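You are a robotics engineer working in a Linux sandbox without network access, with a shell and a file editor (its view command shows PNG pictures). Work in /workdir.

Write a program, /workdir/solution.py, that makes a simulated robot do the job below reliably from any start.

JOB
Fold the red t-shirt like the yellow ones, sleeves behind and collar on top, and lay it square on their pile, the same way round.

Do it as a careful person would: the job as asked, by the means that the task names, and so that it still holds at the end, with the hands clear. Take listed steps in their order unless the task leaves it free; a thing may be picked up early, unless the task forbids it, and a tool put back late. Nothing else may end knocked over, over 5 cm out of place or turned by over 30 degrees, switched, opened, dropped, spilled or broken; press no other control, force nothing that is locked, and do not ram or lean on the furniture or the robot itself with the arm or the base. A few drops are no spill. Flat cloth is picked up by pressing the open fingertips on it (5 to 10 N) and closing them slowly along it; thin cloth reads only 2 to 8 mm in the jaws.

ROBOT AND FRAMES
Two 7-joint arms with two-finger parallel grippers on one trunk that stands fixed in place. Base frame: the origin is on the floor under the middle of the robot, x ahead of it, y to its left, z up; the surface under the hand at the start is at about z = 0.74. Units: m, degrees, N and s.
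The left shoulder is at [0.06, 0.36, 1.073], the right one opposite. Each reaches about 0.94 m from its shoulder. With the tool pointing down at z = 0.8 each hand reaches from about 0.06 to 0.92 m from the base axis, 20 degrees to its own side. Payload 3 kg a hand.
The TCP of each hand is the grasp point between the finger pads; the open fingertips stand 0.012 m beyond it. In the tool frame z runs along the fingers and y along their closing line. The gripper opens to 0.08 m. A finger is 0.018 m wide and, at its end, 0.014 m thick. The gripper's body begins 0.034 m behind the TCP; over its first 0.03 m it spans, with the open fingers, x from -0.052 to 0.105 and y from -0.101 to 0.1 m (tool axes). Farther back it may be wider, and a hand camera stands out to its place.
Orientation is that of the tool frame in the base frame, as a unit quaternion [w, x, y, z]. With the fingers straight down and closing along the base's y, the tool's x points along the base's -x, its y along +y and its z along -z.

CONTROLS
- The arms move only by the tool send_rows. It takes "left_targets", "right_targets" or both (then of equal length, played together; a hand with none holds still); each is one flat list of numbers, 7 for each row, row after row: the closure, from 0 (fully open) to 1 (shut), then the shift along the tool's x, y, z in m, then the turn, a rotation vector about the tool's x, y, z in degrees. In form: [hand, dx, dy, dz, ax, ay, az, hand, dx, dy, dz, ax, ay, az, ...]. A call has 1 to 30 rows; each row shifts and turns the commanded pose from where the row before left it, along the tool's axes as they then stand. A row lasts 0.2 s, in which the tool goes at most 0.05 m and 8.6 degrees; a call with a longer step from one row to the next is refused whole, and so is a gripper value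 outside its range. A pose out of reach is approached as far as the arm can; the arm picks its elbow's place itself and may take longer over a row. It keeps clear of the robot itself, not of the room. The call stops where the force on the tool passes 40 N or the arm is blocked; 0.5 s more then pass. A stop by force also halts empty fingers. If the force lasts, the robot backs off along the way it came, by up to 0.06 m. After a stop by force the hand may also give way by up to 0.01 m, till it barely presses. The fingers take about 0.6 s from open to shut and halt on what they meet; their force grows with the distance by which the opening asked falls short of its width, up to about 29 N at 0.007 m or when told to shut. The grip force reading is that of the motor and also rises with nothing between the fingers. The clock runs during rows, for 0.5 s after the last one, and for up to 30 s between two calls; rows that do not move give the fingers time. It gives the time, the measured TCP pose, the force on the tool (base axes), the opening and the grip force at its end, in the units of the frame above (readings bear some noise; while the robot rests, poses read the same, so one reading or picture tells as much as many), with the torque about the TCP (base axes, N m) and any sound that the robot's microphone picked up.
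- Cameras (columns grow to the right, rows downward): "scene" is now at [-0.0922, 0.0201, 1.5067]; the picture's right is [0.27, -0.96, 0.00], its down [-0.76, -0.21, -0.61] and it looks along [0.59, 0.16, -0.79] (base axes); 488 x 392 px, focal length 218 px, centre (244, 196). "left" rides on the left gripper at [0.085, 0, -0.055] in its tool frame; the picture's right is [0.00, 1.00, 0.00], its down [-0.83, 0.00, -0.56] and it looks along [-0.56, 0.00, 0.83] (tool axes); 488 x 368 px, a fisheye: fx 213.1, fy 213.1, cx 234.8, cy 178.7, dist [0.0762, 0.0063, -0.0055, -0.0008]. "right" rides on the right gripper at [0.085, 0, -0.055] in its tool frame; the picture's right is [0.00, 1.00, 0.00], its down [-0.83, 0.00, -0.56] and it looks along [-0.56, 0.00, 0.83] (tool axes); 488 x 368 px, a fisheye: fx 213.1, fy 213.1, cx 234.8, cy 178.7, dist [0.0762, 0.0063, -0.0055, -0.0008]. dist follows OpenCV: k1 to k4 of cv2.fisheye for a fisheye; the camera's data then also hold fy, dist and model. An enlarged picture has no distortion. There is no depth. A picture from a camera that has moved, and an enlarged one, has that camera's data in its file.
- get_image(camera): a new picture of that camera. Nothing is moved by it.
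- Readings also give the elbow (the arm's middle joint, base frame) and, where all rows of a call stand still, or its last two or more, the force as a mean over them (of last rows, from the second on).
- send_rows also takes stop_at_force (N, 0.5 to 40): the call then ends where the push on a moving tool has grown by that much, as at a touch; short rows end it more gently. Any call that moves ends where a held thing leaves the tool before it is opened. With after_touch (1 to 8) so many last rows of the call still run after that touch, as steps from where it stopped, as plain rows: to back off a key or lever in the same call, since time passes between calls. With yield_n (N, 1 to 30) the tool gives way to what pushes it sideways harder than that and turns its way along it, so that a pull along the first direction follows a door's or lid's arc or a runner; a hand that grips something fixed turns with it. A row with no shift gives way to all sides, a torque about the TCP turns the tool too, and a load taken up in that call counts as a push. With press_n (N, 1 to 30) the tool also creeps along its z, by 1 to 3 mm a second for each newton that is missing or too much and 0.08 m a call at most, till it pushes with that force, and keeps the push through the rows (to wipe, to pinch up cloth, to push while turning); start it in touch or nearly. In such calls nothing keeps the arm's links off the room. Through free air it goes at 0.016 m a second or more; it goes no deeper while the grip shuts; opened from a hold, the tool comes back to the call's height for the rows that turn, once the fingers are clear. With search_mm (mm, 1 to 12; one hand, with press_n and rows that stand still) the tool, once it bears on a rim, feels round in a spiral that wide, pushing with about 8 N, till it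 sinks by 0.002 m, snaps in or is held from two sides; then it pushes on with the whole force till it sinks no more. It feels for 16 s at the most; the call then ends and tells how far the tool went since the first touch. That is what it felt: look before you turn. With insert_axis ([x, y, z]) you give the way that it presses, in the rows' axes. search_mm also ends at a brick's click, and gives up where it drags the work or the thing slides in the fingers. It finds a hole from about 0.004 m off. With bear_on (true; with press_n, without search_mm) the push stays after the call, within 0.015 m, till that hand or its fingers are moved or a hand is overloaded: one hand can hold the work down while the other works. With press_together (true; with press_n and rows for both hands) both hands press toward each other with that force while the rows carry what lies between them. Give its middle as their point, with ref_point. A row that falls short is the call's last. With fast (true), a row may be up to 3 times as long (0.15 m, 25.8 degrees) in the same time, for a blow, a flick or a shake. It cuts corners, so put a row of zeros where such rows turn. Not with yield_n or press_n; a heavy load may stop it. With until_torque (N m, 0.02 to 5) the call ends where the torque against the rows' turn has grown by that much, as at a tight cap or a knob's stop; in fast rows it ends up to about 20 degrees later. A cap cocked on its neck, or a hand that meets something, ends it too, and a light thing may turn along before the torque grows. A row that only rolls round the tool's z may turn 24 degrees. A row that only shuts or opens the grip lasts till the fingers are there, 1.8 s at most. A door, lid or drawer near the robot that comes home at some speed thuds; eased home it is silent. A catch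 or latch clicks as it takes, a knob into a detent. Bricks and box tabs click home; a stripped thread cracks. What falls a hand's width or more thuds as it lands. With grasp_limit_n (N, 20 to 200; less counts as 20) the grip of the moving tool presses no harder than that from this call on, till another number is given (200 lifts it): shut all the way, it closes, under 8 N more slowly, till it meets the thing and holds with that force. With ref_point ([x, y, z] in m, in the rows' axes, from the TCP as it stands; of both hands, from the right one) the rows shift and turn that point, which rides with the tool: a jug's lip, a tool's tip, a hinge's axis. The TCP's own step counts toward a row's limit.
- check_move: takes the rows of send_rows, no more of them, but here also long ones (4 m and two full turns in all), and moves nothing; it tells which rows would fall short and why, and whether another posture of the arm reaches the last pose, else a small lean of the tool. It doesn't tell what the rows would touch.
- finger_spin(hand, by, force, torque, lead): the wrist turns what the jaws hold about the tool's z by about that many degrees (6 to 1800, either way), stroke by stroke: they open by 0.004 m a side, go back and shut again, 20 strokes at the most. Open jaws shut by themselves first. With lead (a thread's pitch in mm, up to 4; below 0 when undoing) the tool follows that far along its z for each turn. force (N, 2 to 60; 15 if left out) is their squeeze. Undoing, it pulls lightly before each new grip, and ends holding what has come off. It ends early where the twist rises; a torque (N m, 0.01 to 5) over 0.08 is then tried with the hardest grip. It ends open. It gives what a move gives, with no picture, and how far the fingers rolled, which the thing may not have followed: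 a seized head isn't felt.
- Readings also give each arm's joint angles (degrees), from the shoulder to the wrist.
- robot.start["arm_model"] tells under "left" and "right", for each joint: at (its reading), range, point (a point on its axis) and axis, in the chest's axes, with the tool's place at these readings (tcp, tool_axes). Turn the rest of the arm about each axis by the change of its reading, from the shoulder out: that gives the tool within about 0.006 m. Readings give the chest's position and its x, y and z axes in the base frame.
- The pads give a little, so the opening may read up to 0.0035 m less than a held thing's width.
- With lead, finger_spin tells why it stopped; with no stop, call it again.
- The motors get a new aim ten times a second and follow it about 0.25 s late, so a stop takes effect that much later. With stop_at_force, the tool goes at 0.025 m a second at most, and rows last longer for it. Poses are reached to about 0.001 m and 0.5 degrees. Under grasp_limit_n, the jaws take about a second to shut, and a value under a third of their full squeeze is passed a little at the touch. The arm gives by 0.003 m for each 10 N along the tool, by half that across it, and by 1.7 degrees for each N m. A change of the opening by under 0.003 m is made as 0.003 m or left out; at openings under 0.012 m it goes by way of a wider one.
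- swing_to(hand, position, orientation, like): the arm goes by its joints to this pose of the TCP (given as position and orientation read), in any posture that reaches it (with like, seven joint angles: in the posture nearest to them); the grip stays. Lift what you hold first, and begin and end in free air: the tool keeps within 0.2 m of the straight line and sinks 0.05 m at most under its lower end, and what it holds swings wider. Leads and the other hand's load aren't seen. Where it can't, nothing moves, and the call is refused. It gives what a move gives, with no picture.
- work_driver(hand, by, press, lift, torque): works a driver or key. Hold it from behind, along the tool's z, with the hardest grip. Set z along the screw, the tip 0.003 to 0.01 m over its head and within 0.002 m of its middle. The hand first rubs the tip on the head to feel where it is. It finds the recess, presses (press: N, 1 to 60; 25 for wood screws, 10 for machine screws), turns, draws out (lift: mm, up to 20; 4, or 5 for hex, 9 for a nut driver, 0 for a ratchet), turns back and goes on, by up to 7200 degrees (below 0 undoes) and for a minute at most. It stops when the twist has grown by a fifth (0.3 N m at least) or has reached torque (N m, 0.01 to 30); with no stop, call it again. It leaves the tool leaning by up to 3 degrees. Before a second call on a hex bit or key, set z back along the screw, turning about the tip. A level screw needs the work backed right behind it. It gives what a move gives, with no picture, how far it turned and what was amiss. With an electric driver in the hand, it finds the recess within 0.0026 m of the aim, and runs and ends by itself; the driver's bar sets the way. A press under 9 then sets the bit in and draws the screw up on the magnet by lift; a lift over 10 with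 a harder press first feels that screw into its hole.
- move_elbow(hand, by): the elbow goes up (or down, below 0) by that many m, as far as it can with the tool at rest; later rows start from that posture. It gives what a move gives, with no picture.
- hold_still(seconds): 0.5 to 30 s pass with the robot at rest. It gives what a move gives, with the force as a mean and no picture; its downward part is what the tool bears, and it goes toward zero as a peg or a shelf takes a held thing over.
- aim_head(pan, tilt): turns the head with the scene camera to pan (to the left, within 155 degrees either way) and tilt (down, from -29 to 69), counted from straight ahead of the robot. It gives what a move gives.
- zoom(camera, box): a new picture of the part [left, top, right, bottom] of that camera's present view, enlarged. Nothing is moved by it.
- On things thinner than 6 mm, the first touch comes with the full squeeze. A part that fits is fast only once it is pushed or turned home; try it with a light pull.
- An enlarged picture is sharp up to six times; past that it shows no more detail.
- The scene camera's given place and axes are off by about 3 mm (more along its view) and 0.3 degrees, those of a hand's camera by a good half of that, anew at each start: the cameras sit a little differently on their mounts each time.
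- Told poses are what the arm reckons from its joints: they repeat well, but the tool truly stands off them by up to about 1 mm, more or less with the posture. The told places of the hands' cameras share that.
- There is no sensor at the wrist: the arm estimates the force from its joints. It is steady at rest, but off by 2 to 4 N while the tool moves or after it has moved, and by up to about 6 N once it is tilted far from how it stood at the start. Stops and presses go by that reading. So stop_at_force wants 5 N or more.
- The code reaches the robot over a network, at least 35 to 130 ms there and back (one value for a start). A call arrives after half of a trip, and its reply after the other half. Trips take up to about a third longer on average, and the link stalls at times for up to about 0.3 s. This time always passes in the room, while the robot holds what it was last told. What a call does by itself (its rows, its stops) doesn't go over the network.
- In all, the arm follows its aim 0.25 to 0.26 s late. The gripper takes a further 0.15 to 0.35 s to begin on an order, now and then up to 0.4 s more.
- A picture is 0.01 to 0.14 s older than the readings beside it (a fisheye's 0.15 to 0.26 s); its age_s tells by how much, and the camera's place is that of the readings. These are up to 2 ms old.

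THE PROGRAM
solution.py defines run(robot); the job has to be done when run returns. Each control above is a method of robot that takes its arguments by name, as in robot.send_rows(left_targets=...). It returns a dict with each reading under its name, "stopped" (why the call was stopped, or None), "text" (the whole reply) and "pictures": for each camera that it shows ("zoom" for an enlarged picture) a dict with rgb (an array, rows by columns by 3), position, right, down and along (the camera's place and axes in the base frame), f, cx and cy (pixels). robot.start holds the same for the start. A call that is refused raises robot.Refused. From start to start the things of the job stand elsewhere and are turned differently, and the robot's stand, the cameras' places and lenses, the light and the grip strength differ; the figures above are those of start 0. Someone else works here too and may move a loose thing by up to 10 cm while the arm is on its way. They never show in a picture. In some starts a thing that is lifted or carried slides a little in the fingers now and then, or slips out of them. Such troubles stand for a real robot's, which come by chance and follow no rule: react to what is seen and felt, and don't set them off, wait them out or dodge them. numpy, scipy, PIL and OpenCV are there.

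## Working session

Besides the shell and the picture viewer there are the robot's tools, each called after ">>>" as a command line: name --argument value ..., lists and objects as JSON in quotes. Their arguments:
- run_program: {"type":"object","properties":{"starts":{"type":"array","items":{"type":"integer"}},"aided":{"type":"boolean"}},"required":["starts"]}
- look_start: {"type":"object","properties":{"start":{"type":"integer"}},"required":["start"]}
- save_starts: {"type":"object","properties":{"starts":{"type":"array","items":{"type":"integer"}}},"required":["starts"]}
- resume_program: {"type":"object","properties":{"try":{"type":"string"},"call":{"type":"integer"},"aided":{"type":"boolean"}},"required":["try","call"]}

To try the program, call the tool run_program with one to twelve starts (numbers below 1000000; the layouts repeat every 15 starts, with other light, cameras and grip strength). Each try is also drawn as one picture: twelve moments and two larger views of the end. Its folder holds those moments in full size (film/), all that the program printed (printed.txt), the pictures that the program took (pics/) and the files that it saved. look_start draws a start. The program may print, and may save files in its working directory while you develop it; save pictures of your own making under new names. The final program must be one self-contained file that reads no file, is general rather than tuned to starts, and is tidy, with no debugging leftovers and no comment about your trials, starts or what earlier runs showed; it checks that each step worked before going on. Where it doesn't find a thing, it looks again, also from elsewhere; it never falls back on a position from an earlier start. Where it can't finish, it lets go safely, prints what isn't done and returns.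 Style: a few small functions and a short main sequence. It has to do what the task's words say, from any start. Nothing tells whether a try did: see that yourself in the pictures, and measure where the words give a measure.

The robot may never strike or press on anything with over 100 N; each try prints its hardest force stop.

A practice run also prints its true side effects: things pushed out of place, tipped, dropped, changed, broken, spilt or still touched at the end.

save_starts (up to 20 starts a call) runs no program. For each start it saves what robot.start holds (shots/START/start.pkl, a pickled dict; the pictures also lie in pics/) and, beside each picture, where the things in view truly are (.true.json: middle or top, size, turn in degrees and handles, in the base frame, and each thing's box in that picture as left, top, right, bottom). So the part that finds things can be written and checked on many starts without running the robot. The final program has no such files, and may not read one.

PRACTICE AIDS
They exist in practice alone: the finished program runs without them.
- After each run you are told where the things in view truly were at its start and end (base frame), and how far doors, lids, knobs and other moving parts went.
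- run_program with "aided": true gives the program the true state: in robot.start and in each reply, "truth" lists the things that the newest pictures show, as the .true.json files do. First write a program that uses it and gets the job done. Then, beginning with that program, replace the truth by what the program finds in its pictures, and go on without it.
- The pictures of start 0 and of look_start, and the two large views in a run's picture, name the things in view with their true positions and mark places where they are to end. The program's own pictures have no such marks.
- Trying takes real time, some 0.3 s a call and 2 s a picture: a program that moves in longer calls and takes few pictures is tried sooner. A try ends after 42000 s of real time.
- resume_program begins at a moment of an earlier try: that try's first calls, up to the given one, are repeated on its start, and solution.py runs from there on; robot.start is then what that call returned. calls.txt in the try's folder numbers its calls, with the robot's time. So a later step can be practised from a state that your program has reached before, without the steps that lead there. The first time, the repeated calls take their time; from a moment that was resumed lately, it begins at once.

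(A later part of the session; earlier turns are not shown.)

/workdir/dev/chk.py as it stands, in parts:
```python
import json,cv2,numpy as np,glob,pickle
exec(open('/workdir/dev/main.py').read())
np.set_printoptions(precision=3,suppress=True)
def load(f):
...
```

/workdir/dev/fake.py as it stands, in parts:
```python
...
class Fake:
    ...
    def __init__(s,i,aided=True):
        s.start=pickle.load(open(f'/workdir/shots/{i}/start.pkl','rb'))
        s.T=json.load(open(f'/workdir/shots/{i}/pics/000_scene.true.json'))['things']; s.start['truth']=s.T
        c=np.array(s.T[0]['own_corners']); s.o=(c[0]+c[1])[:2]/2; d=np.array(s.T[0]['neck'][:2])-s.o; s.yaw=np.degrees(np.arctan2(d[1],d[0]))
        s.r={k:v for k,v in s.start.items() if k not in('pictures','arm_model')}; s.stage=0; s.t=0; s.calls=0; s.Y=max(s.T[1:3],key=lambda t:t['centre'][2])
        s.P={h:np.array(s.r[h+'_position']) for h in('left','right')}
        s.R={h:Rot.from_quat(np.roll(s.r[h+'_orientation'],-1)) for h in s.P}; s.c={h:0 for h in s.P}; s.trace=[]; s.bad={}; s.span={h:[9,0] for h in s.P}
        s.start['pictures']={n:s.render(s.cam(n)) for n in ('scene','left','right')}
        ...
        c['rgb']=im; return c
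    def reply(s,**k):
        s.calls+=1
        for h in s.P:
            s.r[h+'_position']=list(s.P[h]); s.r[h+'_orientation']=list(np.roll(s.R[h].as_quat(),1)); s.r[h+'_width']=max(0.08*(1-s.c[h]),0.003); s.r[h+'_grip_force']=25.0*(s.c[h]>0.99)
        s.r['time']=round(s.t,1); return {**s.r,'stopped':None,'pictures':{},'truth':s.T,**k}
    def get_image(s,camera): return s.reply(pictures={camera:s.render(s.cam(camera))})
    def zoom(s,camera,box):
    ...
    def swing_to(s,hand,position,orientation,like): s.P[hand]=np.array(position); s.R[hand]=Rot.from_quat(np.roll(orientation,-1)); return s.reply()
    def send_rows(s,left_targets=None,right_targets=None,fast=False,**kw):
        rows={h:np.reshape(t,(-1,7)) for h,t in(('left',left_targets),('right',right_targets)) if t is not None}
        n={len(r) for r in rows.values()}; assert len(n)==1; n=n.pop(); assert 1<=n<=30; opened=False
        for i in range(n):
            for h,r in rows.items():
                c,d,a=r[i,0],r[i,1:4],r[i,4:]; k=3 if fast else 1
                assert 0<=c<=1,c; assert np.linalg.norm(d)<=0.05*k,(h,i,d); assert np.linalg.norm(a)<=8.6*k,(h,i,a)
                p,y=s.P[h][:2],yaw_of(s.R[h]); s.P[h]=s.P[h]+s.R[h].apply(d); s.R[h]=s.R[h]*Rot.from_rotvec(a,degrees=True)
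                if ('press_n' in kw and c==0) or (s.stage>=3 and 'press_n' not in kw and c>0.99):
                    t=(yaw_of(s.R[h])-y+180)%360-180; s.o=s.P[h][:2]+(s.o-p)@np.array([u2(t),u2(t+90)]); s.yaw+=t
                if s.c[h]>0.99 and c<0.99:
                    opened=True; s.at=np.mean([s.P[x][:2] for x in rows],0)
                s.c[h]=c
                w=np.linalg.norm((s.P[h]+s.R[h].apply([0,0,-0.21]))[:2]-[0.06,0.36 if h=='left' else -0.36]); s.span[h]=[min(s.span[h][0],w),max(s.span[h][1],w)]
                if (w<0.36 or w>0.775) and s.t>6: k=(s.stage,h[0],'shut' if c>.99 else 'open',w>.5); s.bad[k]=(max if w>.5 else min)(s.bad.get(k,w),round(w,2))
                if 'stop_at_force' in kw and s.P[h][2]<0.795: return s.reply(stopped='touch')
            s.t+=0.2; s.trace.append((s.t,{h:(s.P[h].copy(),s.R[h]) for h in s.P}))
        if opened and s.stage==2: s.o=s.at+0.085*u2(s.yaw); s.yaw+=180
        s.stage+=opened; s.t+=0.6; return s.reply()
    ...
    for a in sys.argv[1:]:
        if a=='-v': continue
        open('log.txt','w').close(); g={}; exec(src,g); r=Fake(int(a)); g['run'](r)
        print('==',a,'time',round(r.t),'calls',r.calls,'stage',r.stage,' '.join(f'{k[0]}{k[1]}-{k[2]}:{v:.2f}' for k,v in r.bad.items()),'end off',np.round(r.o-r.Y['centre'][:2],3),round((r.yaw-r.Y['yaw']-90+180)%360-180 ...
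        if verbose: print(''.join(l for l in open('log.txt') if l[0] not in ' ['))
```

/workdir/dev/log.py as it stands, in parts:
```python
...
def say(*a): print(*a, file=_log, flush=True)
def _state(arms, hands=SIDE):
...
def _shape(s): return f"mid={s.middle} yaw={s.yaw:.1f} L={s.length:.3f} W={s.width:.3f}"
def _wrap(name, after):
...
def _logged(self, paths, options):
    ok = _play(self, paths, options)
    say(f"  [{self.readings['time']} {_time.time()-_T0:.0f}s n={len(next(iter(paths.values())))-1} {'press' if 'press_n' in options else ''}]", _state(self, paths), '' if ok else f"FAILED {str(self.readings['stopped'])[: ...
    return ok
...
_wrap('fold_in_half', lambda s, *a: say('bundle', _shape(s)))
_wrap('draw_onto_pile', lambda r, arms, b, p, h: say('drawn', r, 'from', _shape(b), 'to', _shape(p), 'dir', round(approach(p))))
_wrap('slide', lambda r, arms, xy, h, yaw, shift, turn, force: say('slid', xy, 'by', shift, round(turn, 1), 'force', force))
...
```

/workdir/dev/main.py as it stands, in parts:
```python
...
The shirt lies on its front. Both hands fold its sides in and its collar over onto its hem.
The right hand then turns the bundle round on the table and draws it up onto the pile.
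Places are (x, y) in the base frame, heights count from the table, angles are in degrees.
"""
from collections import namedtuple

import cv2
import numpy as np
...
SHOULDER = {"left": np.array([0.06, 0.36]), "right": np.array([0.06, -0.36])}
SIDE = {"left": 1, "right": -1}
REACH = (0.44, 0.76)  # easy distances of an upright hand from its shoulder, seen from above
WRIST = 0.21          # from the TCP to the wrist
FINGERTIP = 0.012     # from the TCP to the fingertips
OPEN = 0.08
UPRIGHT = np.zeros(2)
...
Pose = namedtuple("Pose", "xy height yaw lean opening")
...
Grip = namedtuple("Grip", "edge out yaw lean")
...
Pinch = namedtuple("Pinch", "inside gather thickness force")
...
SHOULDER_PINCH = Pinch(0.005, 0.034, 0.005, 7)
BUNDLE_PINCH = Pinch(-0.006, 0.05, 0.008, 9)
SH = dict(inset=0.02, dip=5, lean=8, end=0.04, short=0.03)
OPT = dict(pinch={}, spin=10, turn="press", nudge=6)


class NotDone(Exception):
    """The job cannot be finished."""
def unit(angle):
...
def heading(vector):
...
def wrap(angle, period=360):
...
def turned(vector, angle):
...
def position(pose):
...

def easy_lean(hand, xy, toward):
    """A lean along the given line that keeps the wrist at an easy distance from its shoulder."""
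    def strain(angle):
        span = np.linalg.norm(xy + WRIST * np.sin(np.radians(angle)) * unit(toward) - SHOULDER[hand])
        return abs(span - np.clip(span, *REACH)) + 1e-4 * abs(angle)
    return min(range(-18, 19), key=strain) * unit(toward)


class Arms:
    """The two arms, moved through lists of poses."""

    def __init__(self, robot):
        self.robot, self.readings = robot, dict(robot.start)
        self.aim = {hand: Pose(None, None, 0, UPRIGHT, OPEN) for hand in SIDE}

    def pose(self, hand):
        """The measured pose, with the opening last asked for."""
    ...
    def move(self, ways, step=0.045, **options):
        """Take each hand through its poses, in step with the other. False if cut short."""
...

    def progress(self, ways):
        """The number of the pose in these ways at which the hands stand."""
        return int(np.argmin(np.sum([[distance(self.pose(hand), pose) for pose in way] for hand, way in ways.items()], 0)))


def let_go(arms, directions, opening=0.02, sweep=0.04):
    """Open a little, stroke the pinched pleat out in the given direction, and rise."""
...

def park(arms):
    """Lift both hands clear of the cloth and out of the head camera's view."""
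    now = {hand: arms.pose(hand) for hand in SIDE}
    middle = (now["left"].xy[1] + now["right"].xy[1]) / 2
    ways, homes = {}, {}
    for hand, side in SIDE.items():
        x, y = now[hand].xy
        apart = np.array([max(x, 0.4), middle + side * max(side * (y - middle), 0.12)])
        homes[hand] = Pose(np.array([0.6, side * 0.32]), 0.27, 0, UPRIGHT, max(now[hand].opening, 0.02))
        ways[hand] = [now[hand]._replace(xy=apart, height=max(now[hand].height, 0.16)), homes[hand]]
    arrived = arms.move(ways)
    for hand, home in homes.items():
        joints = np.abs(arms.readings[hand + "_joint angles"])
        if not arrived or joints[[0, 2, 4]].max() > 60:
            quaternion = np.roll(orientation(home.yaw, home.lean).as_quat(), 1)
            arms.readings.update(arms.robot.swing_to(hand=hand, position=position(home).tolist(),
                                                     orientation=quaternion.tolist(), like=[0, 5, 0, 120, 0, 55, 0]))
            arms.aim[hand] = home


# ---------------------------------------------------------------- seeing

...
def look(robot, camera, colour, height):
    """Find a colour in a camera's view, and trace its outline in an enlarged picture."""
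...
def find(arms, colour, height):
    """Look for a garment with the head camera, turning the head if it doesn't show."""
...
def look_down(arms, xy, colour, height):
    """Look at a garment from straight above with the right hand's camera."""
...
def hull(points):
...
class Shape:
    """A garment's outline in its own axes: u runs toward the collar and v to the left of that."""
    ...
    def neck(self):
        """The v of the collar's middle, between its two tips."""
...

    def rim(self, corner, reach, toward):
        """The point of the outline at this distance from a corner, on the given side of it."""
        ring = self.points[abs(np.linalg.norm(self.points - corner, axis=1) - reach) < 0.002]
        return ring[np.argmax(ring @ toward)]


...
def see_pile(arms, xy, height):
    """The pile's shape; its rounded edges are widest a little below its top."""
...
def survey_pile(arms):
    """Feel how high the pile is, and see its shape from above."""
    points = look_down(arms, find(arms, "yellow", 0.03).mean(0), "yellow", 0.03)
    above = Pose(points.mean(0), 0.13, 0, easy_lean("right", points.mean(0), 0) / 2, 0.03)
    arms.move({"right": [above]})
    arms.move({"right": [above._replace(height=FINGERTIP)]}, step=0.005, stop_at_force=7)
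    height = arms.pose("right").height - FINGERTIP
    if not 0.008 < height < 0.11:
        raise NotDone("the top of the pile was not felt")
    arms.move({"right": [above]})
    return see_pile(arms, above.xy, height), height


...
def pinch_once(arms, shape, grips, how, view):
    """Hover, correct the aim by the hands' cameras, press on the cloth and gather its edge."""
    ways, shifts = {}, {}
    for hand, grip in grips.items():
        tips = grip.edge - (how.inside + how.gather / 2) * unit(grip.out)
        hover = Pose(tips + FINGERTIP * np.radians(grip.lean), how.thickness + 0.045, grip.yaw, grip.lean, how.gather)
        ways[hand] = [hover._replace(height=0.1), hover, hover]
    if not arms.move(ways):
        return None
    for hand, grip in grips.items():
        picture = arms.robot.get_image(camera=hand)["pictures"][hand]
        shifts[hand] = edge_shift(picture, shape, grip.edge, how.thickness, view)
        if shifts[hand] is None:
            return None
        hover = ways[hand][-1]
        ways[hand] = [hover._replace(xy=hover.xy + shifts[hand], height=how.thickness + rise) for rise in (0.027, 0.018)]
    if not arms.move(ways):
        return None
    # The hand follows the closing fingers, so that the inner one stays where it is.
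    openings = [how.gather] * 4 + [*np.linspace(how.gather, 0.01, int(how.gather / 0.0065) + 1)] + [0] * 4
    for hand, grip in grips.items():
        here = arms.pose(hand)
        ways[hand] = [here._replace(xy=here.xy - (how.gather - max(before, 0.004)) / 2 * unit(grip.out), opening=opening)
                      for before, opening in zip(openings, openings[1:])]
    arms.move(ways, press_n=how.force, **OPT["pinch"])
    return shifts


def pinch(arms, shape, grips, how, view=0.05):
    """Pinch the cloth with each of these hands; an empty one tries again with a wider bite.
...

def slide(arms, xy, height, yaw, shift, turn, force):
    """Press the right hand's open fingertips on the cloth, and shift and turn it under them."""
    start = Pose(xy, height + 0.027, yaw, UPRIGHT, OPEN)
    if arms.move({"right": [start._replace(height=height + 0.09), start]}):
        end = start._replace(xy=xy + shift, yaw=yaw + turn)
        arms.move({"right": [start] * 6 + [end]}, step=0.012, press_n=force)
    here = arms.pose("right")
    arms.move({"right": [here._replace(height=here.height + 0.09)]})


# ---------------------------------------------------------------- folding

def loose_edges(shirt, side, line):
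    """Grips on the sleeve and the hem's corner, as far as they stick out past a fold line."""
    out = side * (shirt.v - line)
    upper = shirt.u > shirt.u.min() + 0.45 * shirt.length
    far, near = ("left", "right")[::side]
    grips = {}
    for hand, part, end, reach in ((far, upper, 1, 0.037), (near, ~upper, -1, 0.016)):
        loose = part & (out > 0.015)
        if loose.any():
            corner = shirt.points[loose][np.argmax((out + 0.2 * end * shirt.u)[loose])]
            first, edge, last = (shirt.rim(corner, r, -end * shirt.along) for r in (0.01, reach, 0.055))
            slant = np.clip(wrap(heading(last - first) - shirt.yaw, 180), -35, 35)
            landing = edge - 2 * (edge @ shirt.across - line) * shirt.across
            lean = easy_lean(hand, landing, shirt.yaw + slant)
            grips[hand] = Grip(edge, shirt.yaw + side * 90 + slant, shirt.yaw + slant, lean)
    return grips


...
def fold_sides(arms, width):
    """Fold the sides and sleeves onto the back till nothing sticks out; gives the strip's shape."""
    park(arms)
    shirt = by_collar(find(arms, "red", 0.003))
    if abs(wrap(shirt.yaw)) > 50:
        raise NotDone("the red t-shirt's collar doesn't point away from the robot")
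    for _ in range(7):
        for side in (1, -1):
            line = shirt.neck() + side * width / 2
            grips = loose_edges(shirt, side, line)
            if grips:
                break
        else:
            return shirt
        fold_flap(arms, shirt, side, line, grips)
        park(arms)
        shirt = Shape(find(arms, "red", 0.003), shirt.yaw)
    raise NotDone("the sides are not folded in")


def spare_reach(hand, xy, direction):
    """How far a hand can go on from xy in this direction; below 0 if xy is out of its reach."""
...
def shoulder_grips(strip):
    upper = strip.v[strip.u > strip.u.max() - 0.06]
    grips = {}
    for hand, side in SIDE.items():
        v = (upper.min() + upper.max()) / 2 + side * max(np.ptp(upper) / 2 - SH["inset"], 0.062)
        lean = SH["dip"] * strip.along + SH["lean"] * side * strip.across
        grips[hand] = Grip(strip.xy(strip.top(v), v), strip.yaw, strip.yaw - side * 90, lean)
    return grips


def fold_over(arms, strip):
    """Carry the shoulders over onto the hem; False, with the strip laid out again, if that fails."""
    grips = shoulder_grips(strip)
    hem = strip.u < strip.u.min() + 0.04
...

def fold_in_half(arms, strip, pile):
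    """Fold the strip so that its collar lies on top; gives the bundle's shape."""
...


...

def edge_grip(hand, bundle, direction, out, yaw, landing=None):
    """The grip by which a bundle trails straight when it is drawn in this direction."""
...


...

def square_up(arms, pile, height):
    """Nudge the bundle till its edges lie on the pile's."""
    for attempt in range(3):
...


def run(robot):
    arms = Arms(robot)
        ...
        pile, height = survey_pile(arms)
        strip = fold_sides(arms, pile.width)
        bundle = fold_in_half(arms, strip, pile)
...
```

View /workdir/view/a.png

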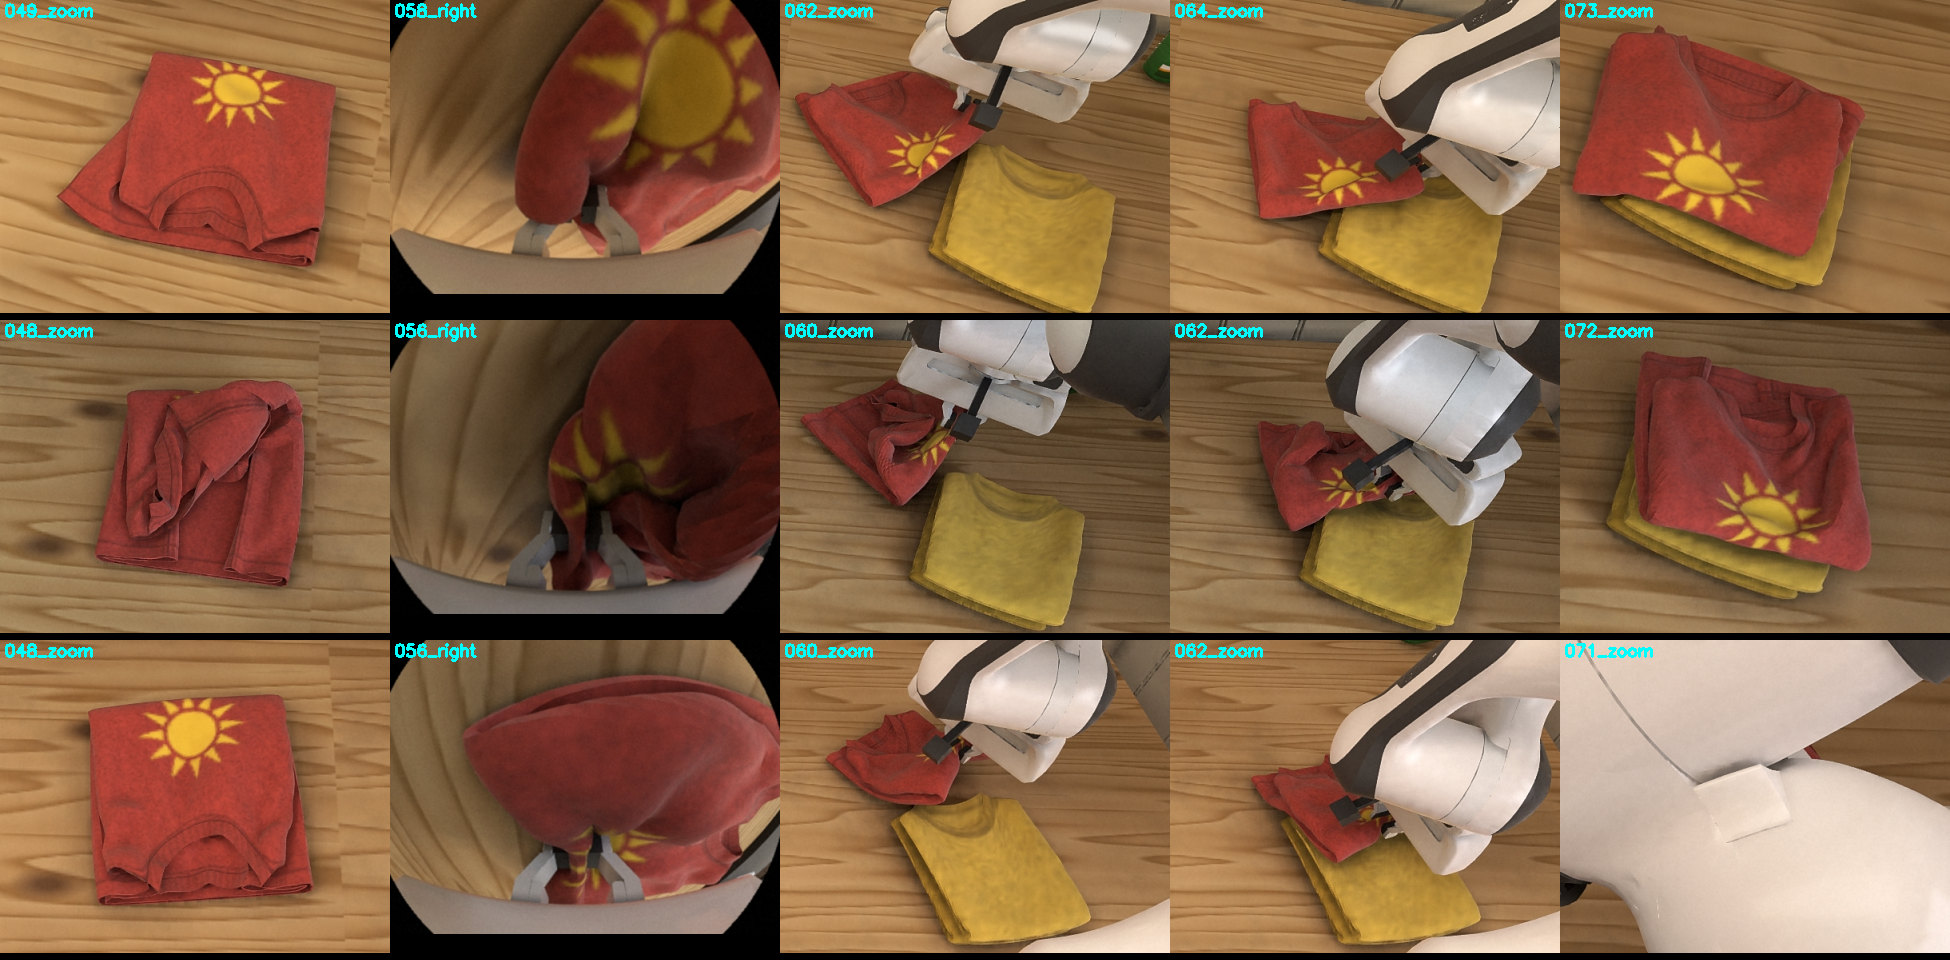

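```bash
cd /workdir && cp dev/main.py dev/main_008.py && python3 - <<'E'
import re
s=open('dev/main.py').read()
def sub(a,b):
    global s
    assert s.count(a)==1,(s.count(a),a); s=s.replace(a,b)
def cut(start,end,new):
    global s
    i=s.index(start); j=s.index(end,i); s=s[:i]+new+s[j:]
sub("The right hand then turns the bundle round on the table and draws it up onto the pile.","The right hand then turns the bundle round on the table and tows it by a corner up onto the pile.")
sub("REACH = (0.44, 0.76)","REACH = (0.36, 0.76)")
sub('''SH = dict(inset=0.02, dip=5, lean=8, end=0.04, short=0.03)
OPT = dict(pinch={}, spin=10, turn="press", nudge=6)
''','''SH = dict(inset=0.02, dip=5, lean=8, end=0.04, short=0.028)
OPT = dict(spin=10, bearing=-135, out=-115, release=0.009, carry=0.025, over=0.008)
''')
cut("def easy_lean","class Arms",'''def easy_lean(hand, places, toward, liked=0):
    """A lean along the given line that keeps the wrist at an easy distance from its shoulder at these places."""
    def strain(angle):
        spans = np.linalg.norm(places + WRIST * np.sin(np.radians(angle)) * unit(toward) - SHOULDER[hand], axis=-1)
        return np.max(abs(spans - np.clip(spans, *REACH))) + 6e-4 * abs(angle - liked)
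    return min(range(-18, 26), key=strain) * unit(toward)


''')
cut("def park","# ---------------------------------------------------------------- seeing",'''def park(arms):
    """Take the hands clear of the cloth and out of the head camera's view, the farther one first."""
    for hand in sorted(SIDE, key=lambda hand: -arms.pose(hand).xy[0]):
        here = arms.pose(hand)
        home = Pose(np.array([0.62, SIDE[hand] * 0.32]), 0.27, 0, UPRIGHT, max(here.opening, 0.02))
        clear = here._replace(xy=here.xy + 0.25 * (home.xy - here.xy), height=max(here.height, 0.16))
        if not arms.move({hand: [clear, home]}) or np.abs(arms.readings[hand + "_joint angles"])[[0, 2, 4]].max() > 60:
            arms.swing(hand, home)


''')
sub('''    def progress(self, ways):''','''    def swing(self, hand, pose):
        """Go to a pose by the joints, with the elbow up; the arm stays where it is if it finds no way."""
        quaternion = np.roll(orientation(pose.yaw, pose.lean).as_quat(), 1)
        with suppress(self.robot.Refused):
            self.readings.update(self.robot.swing_to(hand=hand, position=position(pose).tolist(),
                                                     orientation=quaternion.tolist(), like=[0, 8, 0, 120, 0, 55, 0]))
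            self.aim[hand] = pose

    def progress(self, ways):''')
sub("from collections import namedtuple\n","from collections import namedtuple\nfrom contextlib import suppress\n")
sub('''    above = Pose(points.mean(0), 0.13, 0, easy_lean("right", points.mean(0), 0) / 2, 0.03)
    arms.move({"right": [above]})
    arms.move({"right": [above._replace(height=FINGERTIP)]}, step=0.005, stop_at_force=7)
''','''    above = Pose(points.mean(0), 0.105, 0, easy_lean("right", points.mean(0), 0), 0.03)
    arms.move({"right": [above]})
    arms.move({"right": [above._replace(height=FINGERTIP)]}, step=0.0015, stop_at_force=6)
''')
sub("if not 0.008 < height < 0.11:","if not 0.008 < height < 0.085:")
sub('arms.move(ways, press_n=how.force, **OPT["pinch"])','arms.move(ways, press_n=how.force)')
sub("for hand, part, end, reach in ((far, upper, 1, 0.037), (near, ~upper, -1, 0.016)):\n        loose = part & (out > 0.015)",
    "for hand, part, end, reach, liked in ((far, upper, 1, 0.037, 8), (near, ~upper, -1, 0.016, 0)):\n        loose = part & (out > 0.035)")
sub("lean = easy_lean(hand, landing, shirt.yaw + slant)","lean = easy_lean(hand, np.array([edge, landing]), shirt.yaw + slant, liked)")
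sub('''        for side in (1, -1):
            line = shirt.neck() + side * width / 2
''','''        left_fold = np.median(shirt.v[shirt.v > shirt.neck() + width / 3])
        for side, line in ((1, shirt.neck() + width / 2), (-1, left_fold - width)):
''')
sub('''    def rim(self''','''    def hem(self):
        """The middle of the end that u points away from."""
        end = self.v[self.u < self.u.min() + 0.04]
        return self.xy(self.u.min(), (end.min() + end.max()) / 2)

    def rim(self''')
cut("def fold_over","def fold_in_half",'''def arcs_to_hem(starts, offsets, hem, strip):
    """For each hand, the arc from its start to its place by the hem."""
    ways = {}
    for hand, start in starts.items():
        chord = hem + offsets[hand] - start.xy
        ways[hand] = [Pose(start.xy + chord * (1 - np.cos(t)) / 2,
                           start.height + (SH["end"] - start.height) * t / np.pi + 0.36 * np.linalg.norm(chord) * np.sin(t),
                           start.yaw, SH["lean"] * SIDE[hand] * strip.across - 14 * max(np.cos(t), 0) * strip.along, 0)
                      for t in np.linspace(0, np.pi, 19)]
    return ways


def fold_over(arms, strip):
    """Carry the shoulders over onto the hem; False, with the strip laid out again, if that fails."""
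    grips = shoulder_grips(strip)
    spare = min(spare_reach(hand, grip.edge, strip.yaw) for hand, grip in grips.items())
    if spare < -0.042:
        slide(arms, strip.hem() + 0.03 * strip.along, 0.003, strip.yaw, (spare + 0.02) * strip.along, 0, 8)
        return False
    holds = pinch(arms, strip, grips, SHOULDER_PINCH)
    if holds is None:
        return False
    # The strip is first drawn away from the robot, so that the hands end in easy reach.
    draw = np.clip(min(0.4 - strip.hem()[0], spare + 0.095), 0, 0.15) * strip.along
    between = (holds["left"] + holds["right"]) / 2
    lifted = {hand: arms.pose(hand)._replace(height=0.028) for hand in SIDE}
    starts = {hand: pose._replace(xy=pose.xy + draw) for hand, pose in lifted.items()}
    offsets = {hand: pose.xy - holds[hand] + strip.xy(SH["short"], (holds[hand] - between) @ strip.across) for hand, pose in lifted.items()}
    ways = arcs_to_hem(starts, offsets, strip.hem() + draw, strip)
    if arms.move({hand: [lifted[hand]] + way[:7] for hand, way in ways.items()}, step=0.035):
        points = look(arms.robot, "scene", "red", 0.003)
        hem = None if points is None else Shape(points, strip.yaw).hem()
        say("hem", hem, "expected", strip.hem() + draw, "draw", draw)
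        if hem is not None and np.linalg.norm(hem - strip.hem() - draw) < 0.05:
            ways = arcs_to_hem(starts, offsets, hem, strip)
        if arms.move({hand: way[7:] for hand, way in ways.items()}, step=0.035) and all(map(arms.holds, SIDE)):
            let_go(arms, dict.fromkeys(SIDE, strip.yaw + 180), sweep=0.05)
            return True
    done = arms.progress(ways)
    arms.move({hand: way[done:0:-1] + [way[0]] for hand, way in ways.items()}, step=0.035)
    let_go(arms, dict.fromkeys(SIDE, strip.yaw), sweep=0.02)
    return False


''')
cut("def edge_grip","def run(robot)",'''def see_bundle(arms, about):
    """The bundle's shape, with its collar at the end that points most nearly this way."""
    park(arms)
    points = hull(find(arms, "red", 0.008))
    bundle = max(Shape(points, 0), Shape(points, 90), key=lambda shape: shape.length)
    return Shape(points, about + wrap(bundle.yaw - about, 180))


def corner_grip(shape, lean=0):
    """The grip on the right end of a folded shirt's fold, and the point that it comes to hold."""
    bearings = wrap(heading((shape.points - shape.middle).T) - shape.yaw - OPT["bearing"])
    edge, out = shape.points[np.argmin(abs(bearings))], shape.yaw + OPT["out"]
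    return Grip(edge, out, out + 90, 5 * unit(out) + lean * unit(out + 90)), edge - 0.041 * unit(out)


def staging(pile):
    """The place and heading from which the bundle is towed: in line with the pile's diagonal, as far as reach allows."""
    line = heading(pile.middle - corner_grip(pile)[1])
    for swing in range(0, 70, 2):
        spot = pile.middle + 0.38 * unit(line + swing)
        if np.linalg.norm(spot - SHOULDER["right"]) < 0.73:
            break
    return spot, pile.yaw + 2 * swing


def cart_track(bundle, pile, lead):
    """The middles and turns that bring the bundle onto the pile; it trails like a cart with an axle behind its middle."""
    last = lead + pile.yaw - bundle.yaw
    start, end = bundle.middle - 0.07 * unit(lead), pile.middle + (OPT["over"] - 0.07) * unit(last)
    span, t = 0.75 * np.linalg.norm(end - start), np.linspace(0, 1, 17)[:, None]
    bend = end - span / 3 * unit(last)
    curve = (1 - t) ** 2 * ((1 + 2 * t) * start + t * span * unit(lead)) + t ** 2 * ((3 - 2 * t) * bend - (1 - t) * span * unit(last))
    axle = np.vstack([curve, np.linspace(bend, end, 6)[1:]])
    headings = np.r_[lead, heading(np.gradient(axle, axis=0)[1:].T)]
    return [(xy + 0.07 * unit(angle), wrap(angle - lead)) for xy, angle in zip(axle, headings)]


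def tow(arms, bundle, pile, height):
    """Tow the bundle by its corner up onto the pile; False if it was lost on the way."""
    there, landing = corner_grip(pile)
    lean = easy_lean("right", np.array([landing, landing + 0.045 * unit(there.out)]), there.yaw) @ unit(there.yaw)
    grip, held = corner_grip(bundle, lean)
    floor = height * (cv2.pointPolygonTest(pile.points.astype(np.float32), tuple(held), False) > 0)
    holds = pinch(arms, bundle, {"right": grip}, BUNDLE_PINCH._replace(thickness=BUNDLE_PINCH.thickness + floor), view=0.12)
    if holds is None:
        return False
    start, lever = arms.pose("right"), holds["right"] - bundle.middle
    way, track = [], cart_track(bundle, pile, heading(lever))
    for share, (middle, turn) in zip(np.linspace(0, 1, len(track)), track):
        xy = middle + turned(lever, turn) + (1 - share) * (start.xy - holds["right"])
        rise = np.interp(np.linalg.norm(xy - start.xy), [0, 0.08], [0.012, height + OPT["carry"]])
        sink = np.interp(np.linalg.norm(track[-1][0] - middle), [0, 0.11], [OPT["release"], OPT["carry"]]) + height - floor
        way.append(Pose(xy, start.height + min(rise, sink) if share < 1 else start.height + sink, start.yaw + turn,
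                        turned((1 - share) * start.lean + share * lean * unit(grip.yaw), turn), 0))
    arrived = arms.move({"right": way}, step=0.025) and arms.holds("right")
    let_go(arms, {"right": there.out}, 0.03, 0.045 if arrived else 0)
    return arrived


def put_on_pile(arms, bundle, pile, height):
    """Turn the bundle round beside the pile and tow it up; gives the pile's shape as last seen."""
    for _ in range(6):
        apart = np.linalg.norm(bundle.middle - pile.middle) > 0.28
        if apart:
            pile = see_pile(arms, pile.middle, height)
        spot, yaw = staging(pile)
        turn, tool_yaw = wrap(yaw - bundle.yaw + 90) - 90, wrap(bundle.yaw - 45, 180) + 45
        if apart and (abs(turn) > 20 or np.linalg.norm(spot - bundle.middle) > 0.07):
            tool_yaw = np.clip(-turn / 2 + 45, -45, 150)
            slide(arms, bundle.middle, 0.008, tool_yaw, spot - bundle.middle, turn, OPT["spin"])
        else:
            tool_yaw = corner_grip(bundle)[0].yaw
            if tow(arms, bundle, pile, height):
                return pile
        bundle = see_bundle(arms, bundle.yaw + wrap(arms.pose("right").yaw - tool_yaw + 90) - 90)
    raise NotDone("the folded shirt is not on the pile")


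def check_square(arms, pile, height):
    bundle = Shape(hull(look_down(arms, pile.middle, "red", height + 0.008)), pile.yaw)
    if np.linalg.norm(pile.middle - bundle.middle) > 0.02 or abs(pile.yaw - bundle.yaw) > 8:
        raise NotDone("the folded shirt doesn't lie square on the pile")


''')
sub("square_up(arms, pile, height)\n    except","check_square(arms, pile, height)\n    except")
sub("fold_sides(arms, pile.width)","fold_sides(arms, pile.width - 0.005)")
open('dev/main.py','w').write(s)
E
python3 - <<'E'
import json
print(json.load(open('/workdir/shots/0/pics/000_scene.true.json'))['things'])
E
```

```text
[{'name': 'small red t-shirt', 'centre': [0.537, 0.089, 0.742], 'corners': [[0.287, 0.225, 0.742], [0.328, -0.105, 0.742], [0.682, -0.147, 0.743], [0.62, 0.354, 0.743]], 'top_z': 0.748, 'own_corners': [[0.328, -0.105, 0.742], [0.287, 0.225, 0.742], [0.62, 0.354, 0.743], [0.682, -0.147, 0.743]], 'lies_open': 1.0, 'neck': [0.738, 0.114, 0.742], 'box': [218, 156, 326, 242]}, {'name': 'folded yellow t-shirt', 'centre': [0.556, -0.37, 0.771], 'size': [0.189, 0.229, 0.021], 'yaw': -105.0, 'tilt': 0, 'foot_top_z': [0.761, 0.782], 'box': [353, 183, 406, 235]}, {'name': 'folded yellow t-shirt', 'centre': [0.566, -0.37, 0.75], 'size': [0.189, 0.229, 0.021], 'yaw': -107.0, 'tilt': 0, 'foot_top_z': [0.738, 0.762], 'box': [349, 184, 393, 236]}]
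```

```bash
cd /workdir && python3 - <<'E'
s=open('dev/main.py').read()
def sub(a,b):
    global s
    assert s.count(a)==1,(s.count(a),a); s=s.replace(a,b)
def cut(start,end,new):
    global s
    i=s.index(start); j=s.index(end,i); s=s[:i]+new+s[j:]
cut("def slide","# ---------------------------------------------------------------- folding",'''def slide(arms, xy, height, shift, turn):
    """Press the right hand's open fingertips on the cloth, and shift and turn it under them; gives the turn made."""
    start = Pose(xy, height + 0.027, -0.75 * turn, UPRIGHT, OPEN)
    pressed = arms.move({"right": [start._replace(height=height + 0.09), start]})
    if pressed:
        arms.move({"right": [start] * 6 + [start._replace(xy=xy + shift, yaw=start.yaw + turn)]}, step=0.012, press_n=OPT["spin"])
    here = arms.pose("right")
    arms.move({"right": [here._replace(height=here.height + 0.09)]})
    return here.yaw - start.yaw if pressed else 0


''')
sub("0.003, strip.yaw, (spare + 0.02) * strip.along, 0, 8)","0.003, (spare + 0.02) * strip.along, 0)")
sub('SH["inset"], 0.062)','SH["inset"], 0.067)')
cut("        rise = np.interp(np.linalg.norm(xy - start.xy)","    arrived = arms.move({\"right\": way}",'''        over_pile = np.interp(np.linalg.norm(track[-1][0] - middle), [0, 0.11], [OPT["release"], OPT["carry"]])
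        rise = min(0.012 + 0.7 * np.linalg.norm(xy - start.xy), height - floor + over_pile)
        tilt = (1 - share) * start.lean + share * lean * unit(grip.yaw)
        way.append(Pose(xy, start.height + rise, start.yaw + turn, turned(tilt, turn), 0))
''')
cut("        turn, tool_yaw = wrap(yaw","    raise NotDone(\"the folded shirt is not on the pile\")",'''        turn = wrap(yaw - bundle.yaw + 90) - 90
        if apart and (abs(turn) > 20 or np.linalg.norm(spot - bundle.middle) > 0.07):
            turn = slide(arms, bundle.middle, 0.008, spot - bundle.middle, turn)
        elif tow(arms, bundle, pile, height):
            return pile
        else:
            turn = wrap(pile.yaw - bundle.yaw) / 2
        bundle = see_bundle(arms, bundle.yaw + turn)
''')
open('dev/main.py','w').write(s)
l=open('dev/log.py').read()
i=l.index("_wrap('draw_onto_pile'")
l=l[:i]+'''def _truth(arms, tag):
    t = arms.robot.get_image(camera='right' if tag == 'end' else 'scene').get('truth')
    for x in t or []:
        say('true', tag, x['name'][:10], {k: v for k, v in x.items() if k in ('centre', 'yaw', 'corners', 'own_corners', 'top_z', 'neck', 'lies_open')})
_wrap('tow', lambda r, arms, b, p, h: say('towed', r, 'from', _shape(b), 'to', _shape(p)))
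_wrap('slide', lambda r, arms, xy, h, shift, turn: say('slid', xy, 'by', shift, round(turn, 1), 'made', round(r, 1)))
_wrap('see_bundle', lambda s, arms, about: (say('staged', _shape(s), 'about', round(about)), _truth(arms, 'staged')))
_wrap('look_down', lambda r, arms, xy, colour, h: colour == 'red' and (say('on pile', _shape(Shape(hull(r), 0))), _truth(arms, 'end')))
_wrap('park', lambda r, arms: None)
_swing = Arms.swing
def _swung(self, hand, pose):
    _swing(self, hand, pose); say('  swung', _state(self, [hand]))
Arms.swing = _swung
XS = [0.537, 0.494, 0.553, 0.502, 0.522, 0.526, 0.565, 0.547, 0.505, 0.536, 0.539, 0.506, 0.599, 0.479, 0.52]
_run = run
def run(robot):
    if 'truth' in robot.start:
        t = robot.start['truth']; n = int(np.argmin(np.abs(np.array(XS) - [x for x in t if 'red' in x['name']][0]['centre'][0])))
        say('layout', n, [(x['centre'], x['yaw'] + 90) for x in t if 'yellow' in x['name']])
        vary(n)
    _run(robot)
    robot.zoom(camera='scene', box=[300, 130, 470, 290])
'''
l=l.replace("""f"FAILED {str(self.readings['stopped'])[:90]} aim""","""f"FAILED {str(self.readings['stopped'])[:90]} {self.readings.get('text', '')[:300]!r} aim""")
open('dev/log.py','w').write(l)
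E
cat > dev/v6.py <<'E'
def vary(n):
    global SHOULDER_PINCH
    G = dict(A=(-140, -140), B=(-135, -115), C=(-135, -90), D=(-128, -110))
    S = [((0.006, 0.034, 0.005, 7), dict(dip=5, lean=5)), ((0.010, 0.032, 0.005, 10), dict(dip=5, lean=5)),
         ((0.004, 0.030, 0.005, 7), dict(dip=5, lean=8)), ((0.010, 0.030, 0.005, 7), dict(dip=8, lean=5))]
    g, s, release, carry = {10: ('B', 0, .008, .025), 11: ('C', 1, .012, .025), 1: ('D', 2, .008, .04), 6: ('B', 3, .012, .04),
                            3: ('A', 0, .012, .025), 7: ('D', 1, .008, .025), 8: ('C', 3, .008, .04), 12: ('A', 1, .008, .04), 13: ('B', 2, .008, .025),
                            0: ('B', 3, .008, .025), 5: ('D', 0, .012, .04), 14: ('A', 2, .008, .025)}.get(n, ('B', 0, .008, .025))
    SHOULDER_PINCH = Pinch(*S[s][0]); SH.update(S[s][1])
    OPT.update(bearing=G[g][0], out=G[g][1], release=release, carry=carry)
    say('variant', g, s, SHOULDER_PINCH, SH, OPT)
E
python3 - <<'E'
s=open('/workdir/dev/fake.py').read()
s=s.replace("""                w=np.linalg.norm(""","""                if h==list(rows)[-1]:
                    g=s.gap(); k=(s.stage,'X','gap',True)
                    if g<0.15: s.bad[k]=min(s.bad.get(k,g),g)
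                w=np.linalg.norm(""")
s=s.replace("if (w<0.36 or w>0.775)","if (w<0.335 or w>0.77)")
s=s.replace("    def reply(s","""    def links(s,h):
        z=s.R[h].apply([0,0,1]); S=np.array([0.06,0.36 if h=='left' else -0.36,1.073]); a=s.P[h]-0.207*z; d=a-S; d-=z*(d@z); W=a-0.088*d/np.linalg.norm(d)
        e=W-S; L=min(np.linalg.norm(e),0.718); e/=np.linalg.norm(e); n=np.array([0,0,1])-e*e[2]; n/=np.linalg.norm(n); x=(L*L+0.3266**2-0.3928**2)/(2*L)
        E=S+e*x+n*np.sqrt(max(0.3266**2-x*x,0)); t=np.linspace(0,1,12)[:,None]; k=np.cross([0,0,1],e); k/=np.linalg.norm(k)
        return np.vstack([E+(W-E)*t,W+k*(0.08*t-0.02)]),s.P[h]-z*(0.1+0.17*t)
    def gap(s):
        (a,b),(c,d)=s.links('left'),s.links('right'); f=lambda p,q:np.linalg.norm(p[:,None]-q[None],axis=2).min()
        return min(f(a,d),f(b,c),f(a,c))
    def reply(s""")
open('/workdir/dev/fake.py','w').write(s)
E
cat dev/main.py dev/log.py dev/v6.py > solution.py && time python3 dev/fake.py 0 1 2 3 4 5 6 7 8 9 10 11 12 13 14 2>&1 | tail -40
```

```text
== 0 time 116 calls 83 stage 4 0X-gap:0.14 1X-gap:0.12 2X-gap:0.14 2r-open:0.79 2r-shut:0.78 end off [-0.007 -0.003] 0.0
== 1 time 114 calls 82 stage 4 0X-gap:0.12 1X-gap:0.13 end off [-0.005 -0.008] 0.7
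== 2 time 116 calls 83 stage 4 0X-gap:0.15 1X-gap:0.11 2X-gap:0.13 end off [-0.006 -0.006] 0.0
== 3 time 114 calls 82 stage 4 1X-gap:0.12 2X-gap:0.14 end off [-0.005 -0.007] -0.1
== 4 time 118 calls 83 stage 4 0X-gap:0.10 1X-gap:0.12 end off [-0.007 -0.006] 0.1
== 5 time 114 calls 82 stage 4 1X-gap:0.11 2X-gap:0.13 end off [-0.006 -0.007] 0.0
== 6 time 124 calls 89 stage 4 0X-gap:0.14 1X-gap:0.10 2X-gap:0.12 2r-open:0.78 end off [-0.006 -0.005] 0.5
== 7 time 116 calls 82 stage 4 1X-gap:0.06 2X-gap:0.07 2r-open:0.78 end off [-0.003 -0.008] 0.2
== 8 time 115 calls 82 stage 4 1X-gap:0.12 2X-gap:0.14 end off [-0.005 -0.007] 0.4
== 9 time 113 calls 82 stage 4 1X-gap:0.11 2X-gap:0.13 end off [-0.004 -0.008] 0.2
== 10 time 117 calls 83 stage 4 0X-gap:0.12 1X-gap:0.14 3r-shut:0.33 3r-open:0.31 4r-open:0.33 end off [-0.008 -0.001] 1.1
== 11 time 119 calls 83 stage 4 0X-gap:0.11 1X-gap:0.13 end off [-0.008  0.001] 1.1
== 12 time 125 calls 89 stage 4 0X-gap:0.11 1X-gap:0.11 2X-gap:0.13 end off [-0.005 -0.007] 0.3
== 13 time 114 calls 82 stage 4 1X-gap:0.15 2r-open:0.33 end off [-0.005 -0.007] 0.1
== 14 time 118 calls 83 stage 4 0X-gap:0.13 1X-gap:0.15 end off [-0.007 -0.003] -0.0
real	0m23.294s
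user	0m21.121s
sys	0m2.639s
```

```bash
cd /workdir && sed -i "s/                    if g<0.15: s.bad\[k\]=min(s.bad.get(k,g),g)/                    if g<0.15: s.bad[k]=min(s.bad.get(k,g),g)\n                    if g<0.135 and '-g' in sys.argv and s.bad[k]==g: s.where[k[0]]=(round(g,3),s.calls,i,n,list(rows),np.round(s.P['left'],2).tolist(),np.round(s.P['right'],2).tolist())/; s/s.trace=\[\]; s.bad={}/s.trace=[]; s.where={}; s.bad={}/; s/if a=='-v': continue/if a[0]=='-': continue/; s/        if verbose: print/        for k,v in r.where.items(): print('     ',k,v)\n        if verbose: print/" dev/fake.py && python3 dev/fake.py -g 0 1 2 3 4 6 7 11 12 2>&1 | tail -40; cp solution.py /tmp/new.py; cp runs/008_start17/solution.py solution.py; echo OLD;  python3 dev/fake.py -g 0 1 2 3 4 6 7 12 2>&1 | cut -c1-130 | grep -v "^      3" | tail -40; cp /tmp/new.py solution.py
```

```text
== 0 time 116 calls 83 stage 4 0X-gap:0.14 1X-gap:0.12 2X-gap:0.14 2r-open:0.79 2r-shut:0.78 end off [-0.007 -0.003] 0.0
      1 (np.float64(0.12), 33, 7, 8, ['left', 'right'], [0.33, 0.03, 0.86], [0.61, 0.12, 0.86])
== 1 time 114 calls 82 stage 4 0X-gap:0.12 1X-gap:0.13 end off [-0.005 -0.008] 0.7
      0 (np.float64(0.118), 22, 7, 8, ['left', 'right'], [0.56, -0.01, 0.86], [0.29, 0.08, 0.86])
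      1 (np.float64(0.134), 23, 0, 10, ['left'], [0.57, 0.02, 0.87], [0.29, 0.08, 0.86])
== 2 time 116 calls 83 stage 4 0X-gap:0.15 1X-gap:0.11 2X-gap:0.13 end off [-0.006 -0.006] 0.0
      1 (np.float64(0.109), 33, 7, 8, ['left', 'right'], [0.34, -0.1, 0.86], [0.62, -0.04, 0.86])
      2 (np.float64(0.129), 34, 0, 8, ['right'], [0.34, -0.1, 0.86], [0.62, -0.08, 0.88])
== 3 time 114 calls 82 stage 4 1X-gap:0.12 2X-gap:0.14 end off [-0.005 -0.007] -0.1
      1 (np.float64(0.119), 33, 7, 8, ['left', 'right'], [0.3, -0.03, 0.86], [0.57, 0.06, 0.86])
== 4 time 118 calls 83 stage 4 0X-gap:0.10 1X-gap:0.12 end off [-0.007 -0.006] 0.1
      0 (np.float64(0.101), 22, 7, 8, ['left', 'right'], [0.59, -0.04, 0.86], [0.32, 0.07, 0.86])
      1 (np.float64(0.118), 23, 0, 10, ['left'], [0.59, -0.01, 0.87], [0.32, 0.07, 0.86])
== 6 time 124 calls 89 stage 4 0X-gap:0.14 1X-gap:0.10 2X-gap:0.12 2r-open:0.78 end off [-0.006 -0.005] 0.5
      1 (np.float64(0.102), 33, 7, 8, ['left', 'right'], [0.36, -0.01, 0.86], [0.64, 0.07, 0.86])
      2 (np.float64(0.122), 34, 0, 11, ['right'], [0.36, -0.01, 0.86], [0.63, 0.04, 0.87])
== 7 time 116 calls 82 stage 4 1X-gap:0.06 2X-gap:0.07 2r-open:0.78 end off [-0.003 -0.008] 0.2
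      1 (np.float64(0.064), 33, 7, 8, ['left', 'right'], [0.37, -0.13, 0.86], [0.6, 0.03, 0.86])
      2 (np.float64(0.073), 34, 0, 11, ['right'], [0.37, -0.13, 0.86], [0.6, -0.0, 0.87])
== 11 time 119 calls 83 stage 4 0X-gap:0.11 1X-gap:0.13 end off [-0.008  0.001] 1.1
      0 (np.float64(0.114), 22, 7, 8, ['left', 'right'], [0.58, -0.01, 0.86], [0.3, 0.09, 0.86])
      1 (np.float64(0.129), 23, 0, 9, ['left'], [0.58, 0.02, 0.87], [0.3, 0.09, 0.86])
== 12 time 125 calls 89 stage 4 0X-gap:0.11 1X-gap:0.11 2X-gap:0.13 end off [-0.005 -0.007] 0.3
      0 (np.float64(0.107), 22, 7, 8, ['left', 'right'], [0.67, 0.03, 0.86], [0.39, 0.07, 0.86])
      1 (np.float64(0.113), 33, 1, 8, ['left', 'right'], [0.39, -0.02, 0.78], [0.69, 0.04, 0.78])
      2 (np.float64(0.131), 34, 0, 11, ['right'], [0.39, 0.02, 0.86], [0.66, 0.04, 0.87])
OLD
== 0 time 103 calls 73 stage 4 0X-gap:0.13 1X-gap:0.09 2X-gap:0.11 2r-open:0.79 2r-shut:0.77 2l-open:0.33 end off [0. 0.] -0.0
      0 (np.float64(0.131), 20, 7, 8, ['left', 'right'], [0.61, 0.08, 0.86], [0.32, 0.09, 0.86])
      1 (np.float64(0.086), 30, 7, 8, ['left', 'right'], [0.33, 0.03, 0.86], [0.61, 0.11, 0.86])
      2 (np.float64(0.112), 31, 0, 12, ['left', 'right'], [0.35, 0.06, 0.86], [0.61, 0.08, 0.86])
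== 1 time 119 calls 78 stage 5 0X-gap:0.11 1X-gap:0.10 2X-gap:0.09 3l-open:0.32 4l-open:0.33 end off [-0. -0.] 0.3
      0 (np.float64(0.112), 20, 7, 8, ['left', 'right'], [0.56, -0.0, 0.86], [0.29, 0.09, 0.86])
      1 (np.float64(0.105), 30, 6, 8, ['left', 'right'], [0.28, 0.02, 0.82], [0.57, 0.03, 0.82])
      2 (np.float64(0.089), 31, 0, 11, ['left', 'right'], [0.31, 0.05, 0.87], [0.57, 0.0, 0.87])
== 2 time 103 calls 72 stage 4 0X-gap:0.11 1X-gap:0.10 2X-gap:0.14 end off [-0.  0.] 0.0
      0 (np.float64(0.109), 20, 7, 8, ['left', 'right'], [0.62, -0.09, 0.86], [0.34, -0.04, 0.86])
      1 (np.float64(0.103), 30, 7, 8, ['left', 'right'], [0.34, -0.11, 0.86], [0.62, -0.05, 0.86])
== 3 time 112 calls 77 stage 5 1X-gap:0.11 2X-gap:0.13 3l-shut:0.33 3l-open:0.29 4l-open:0.32 end off [-0.  0.] 0.0
      1 (np.float64(0.113), 30, 7, 8, ['left', 'right'], [0.3, -0.04, 0.86], [0.57, 0.05, 0.86])
      2 (np.float64(0.131), 31, 1, 12, ['left', 'right'], [0.34, 0.03, 0.87], [0.57, -0.01, 0.87])
== 4 time 121 calls 78 stage 5 0X-gap:0.10 1X-gap:0.12 2X-gap:0.14 end off [0.    0.001] 0.1
      0 (np.float64(0.098), 20, 7, 8, ['left', 'right'], [0.59, -0.03, 0.86], [0.32, 0.08, 0.86])
      1 (np.float64(0.118), 21, 0, 13, ['left', 'right'], [0.59, 0.01, 0.86], [0.33, 0.04, 0.86])
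== 6 time 112 calls 78 stage 4 0X-gap:0.13 1X-gap:0.10 2X-gap:0.14 end off [-0.  0.] -0.1
      0 (np.float64(0.133), 20, 7, 8, ['left', 'right'], [0.64, 0.04, 0.86], [0.35, 0.05, 0.86])
      1 (np.float64(0.1), 30, 7, 8, ['left', 'right'], [0.36, -0.02, 0.86], [0.63, 0.07, 0.86])
== 7 time 114 calls 77 stage 5 1X-gap:0.06 2X-gap:0.07 2r-open:0.78 3l-open:0.33 end off [0.    0.001] 0.1
      1 (np.float64(0.06), 30, 7, 8, ['left', 'right'], [0.37, -0.14, 0.86], [0.6, 0.02, 0.86])
      2 (np.float64(0.066), 31, 0, 13, ['left', 'right'], [0.37, -0.1, 0.86], [0.6, -0.02, 0.86])
== 12 time 112 calls 78 stage 4 0X-gap:0.10 1X-gap:0.11 end off [0.001 0.001] -0.0
      0 (np.float64(0.105), 20, 7, 8, ['left', 'right'], [0.67, 0.04, 0.86], [0.39, 0.08, 0.86])
      1 (np.float64(0.113), 30, 7, 8, ['left', 'right'], [0.39, 0.01, 0.86], [0.67, 0.07, 0.86])
```

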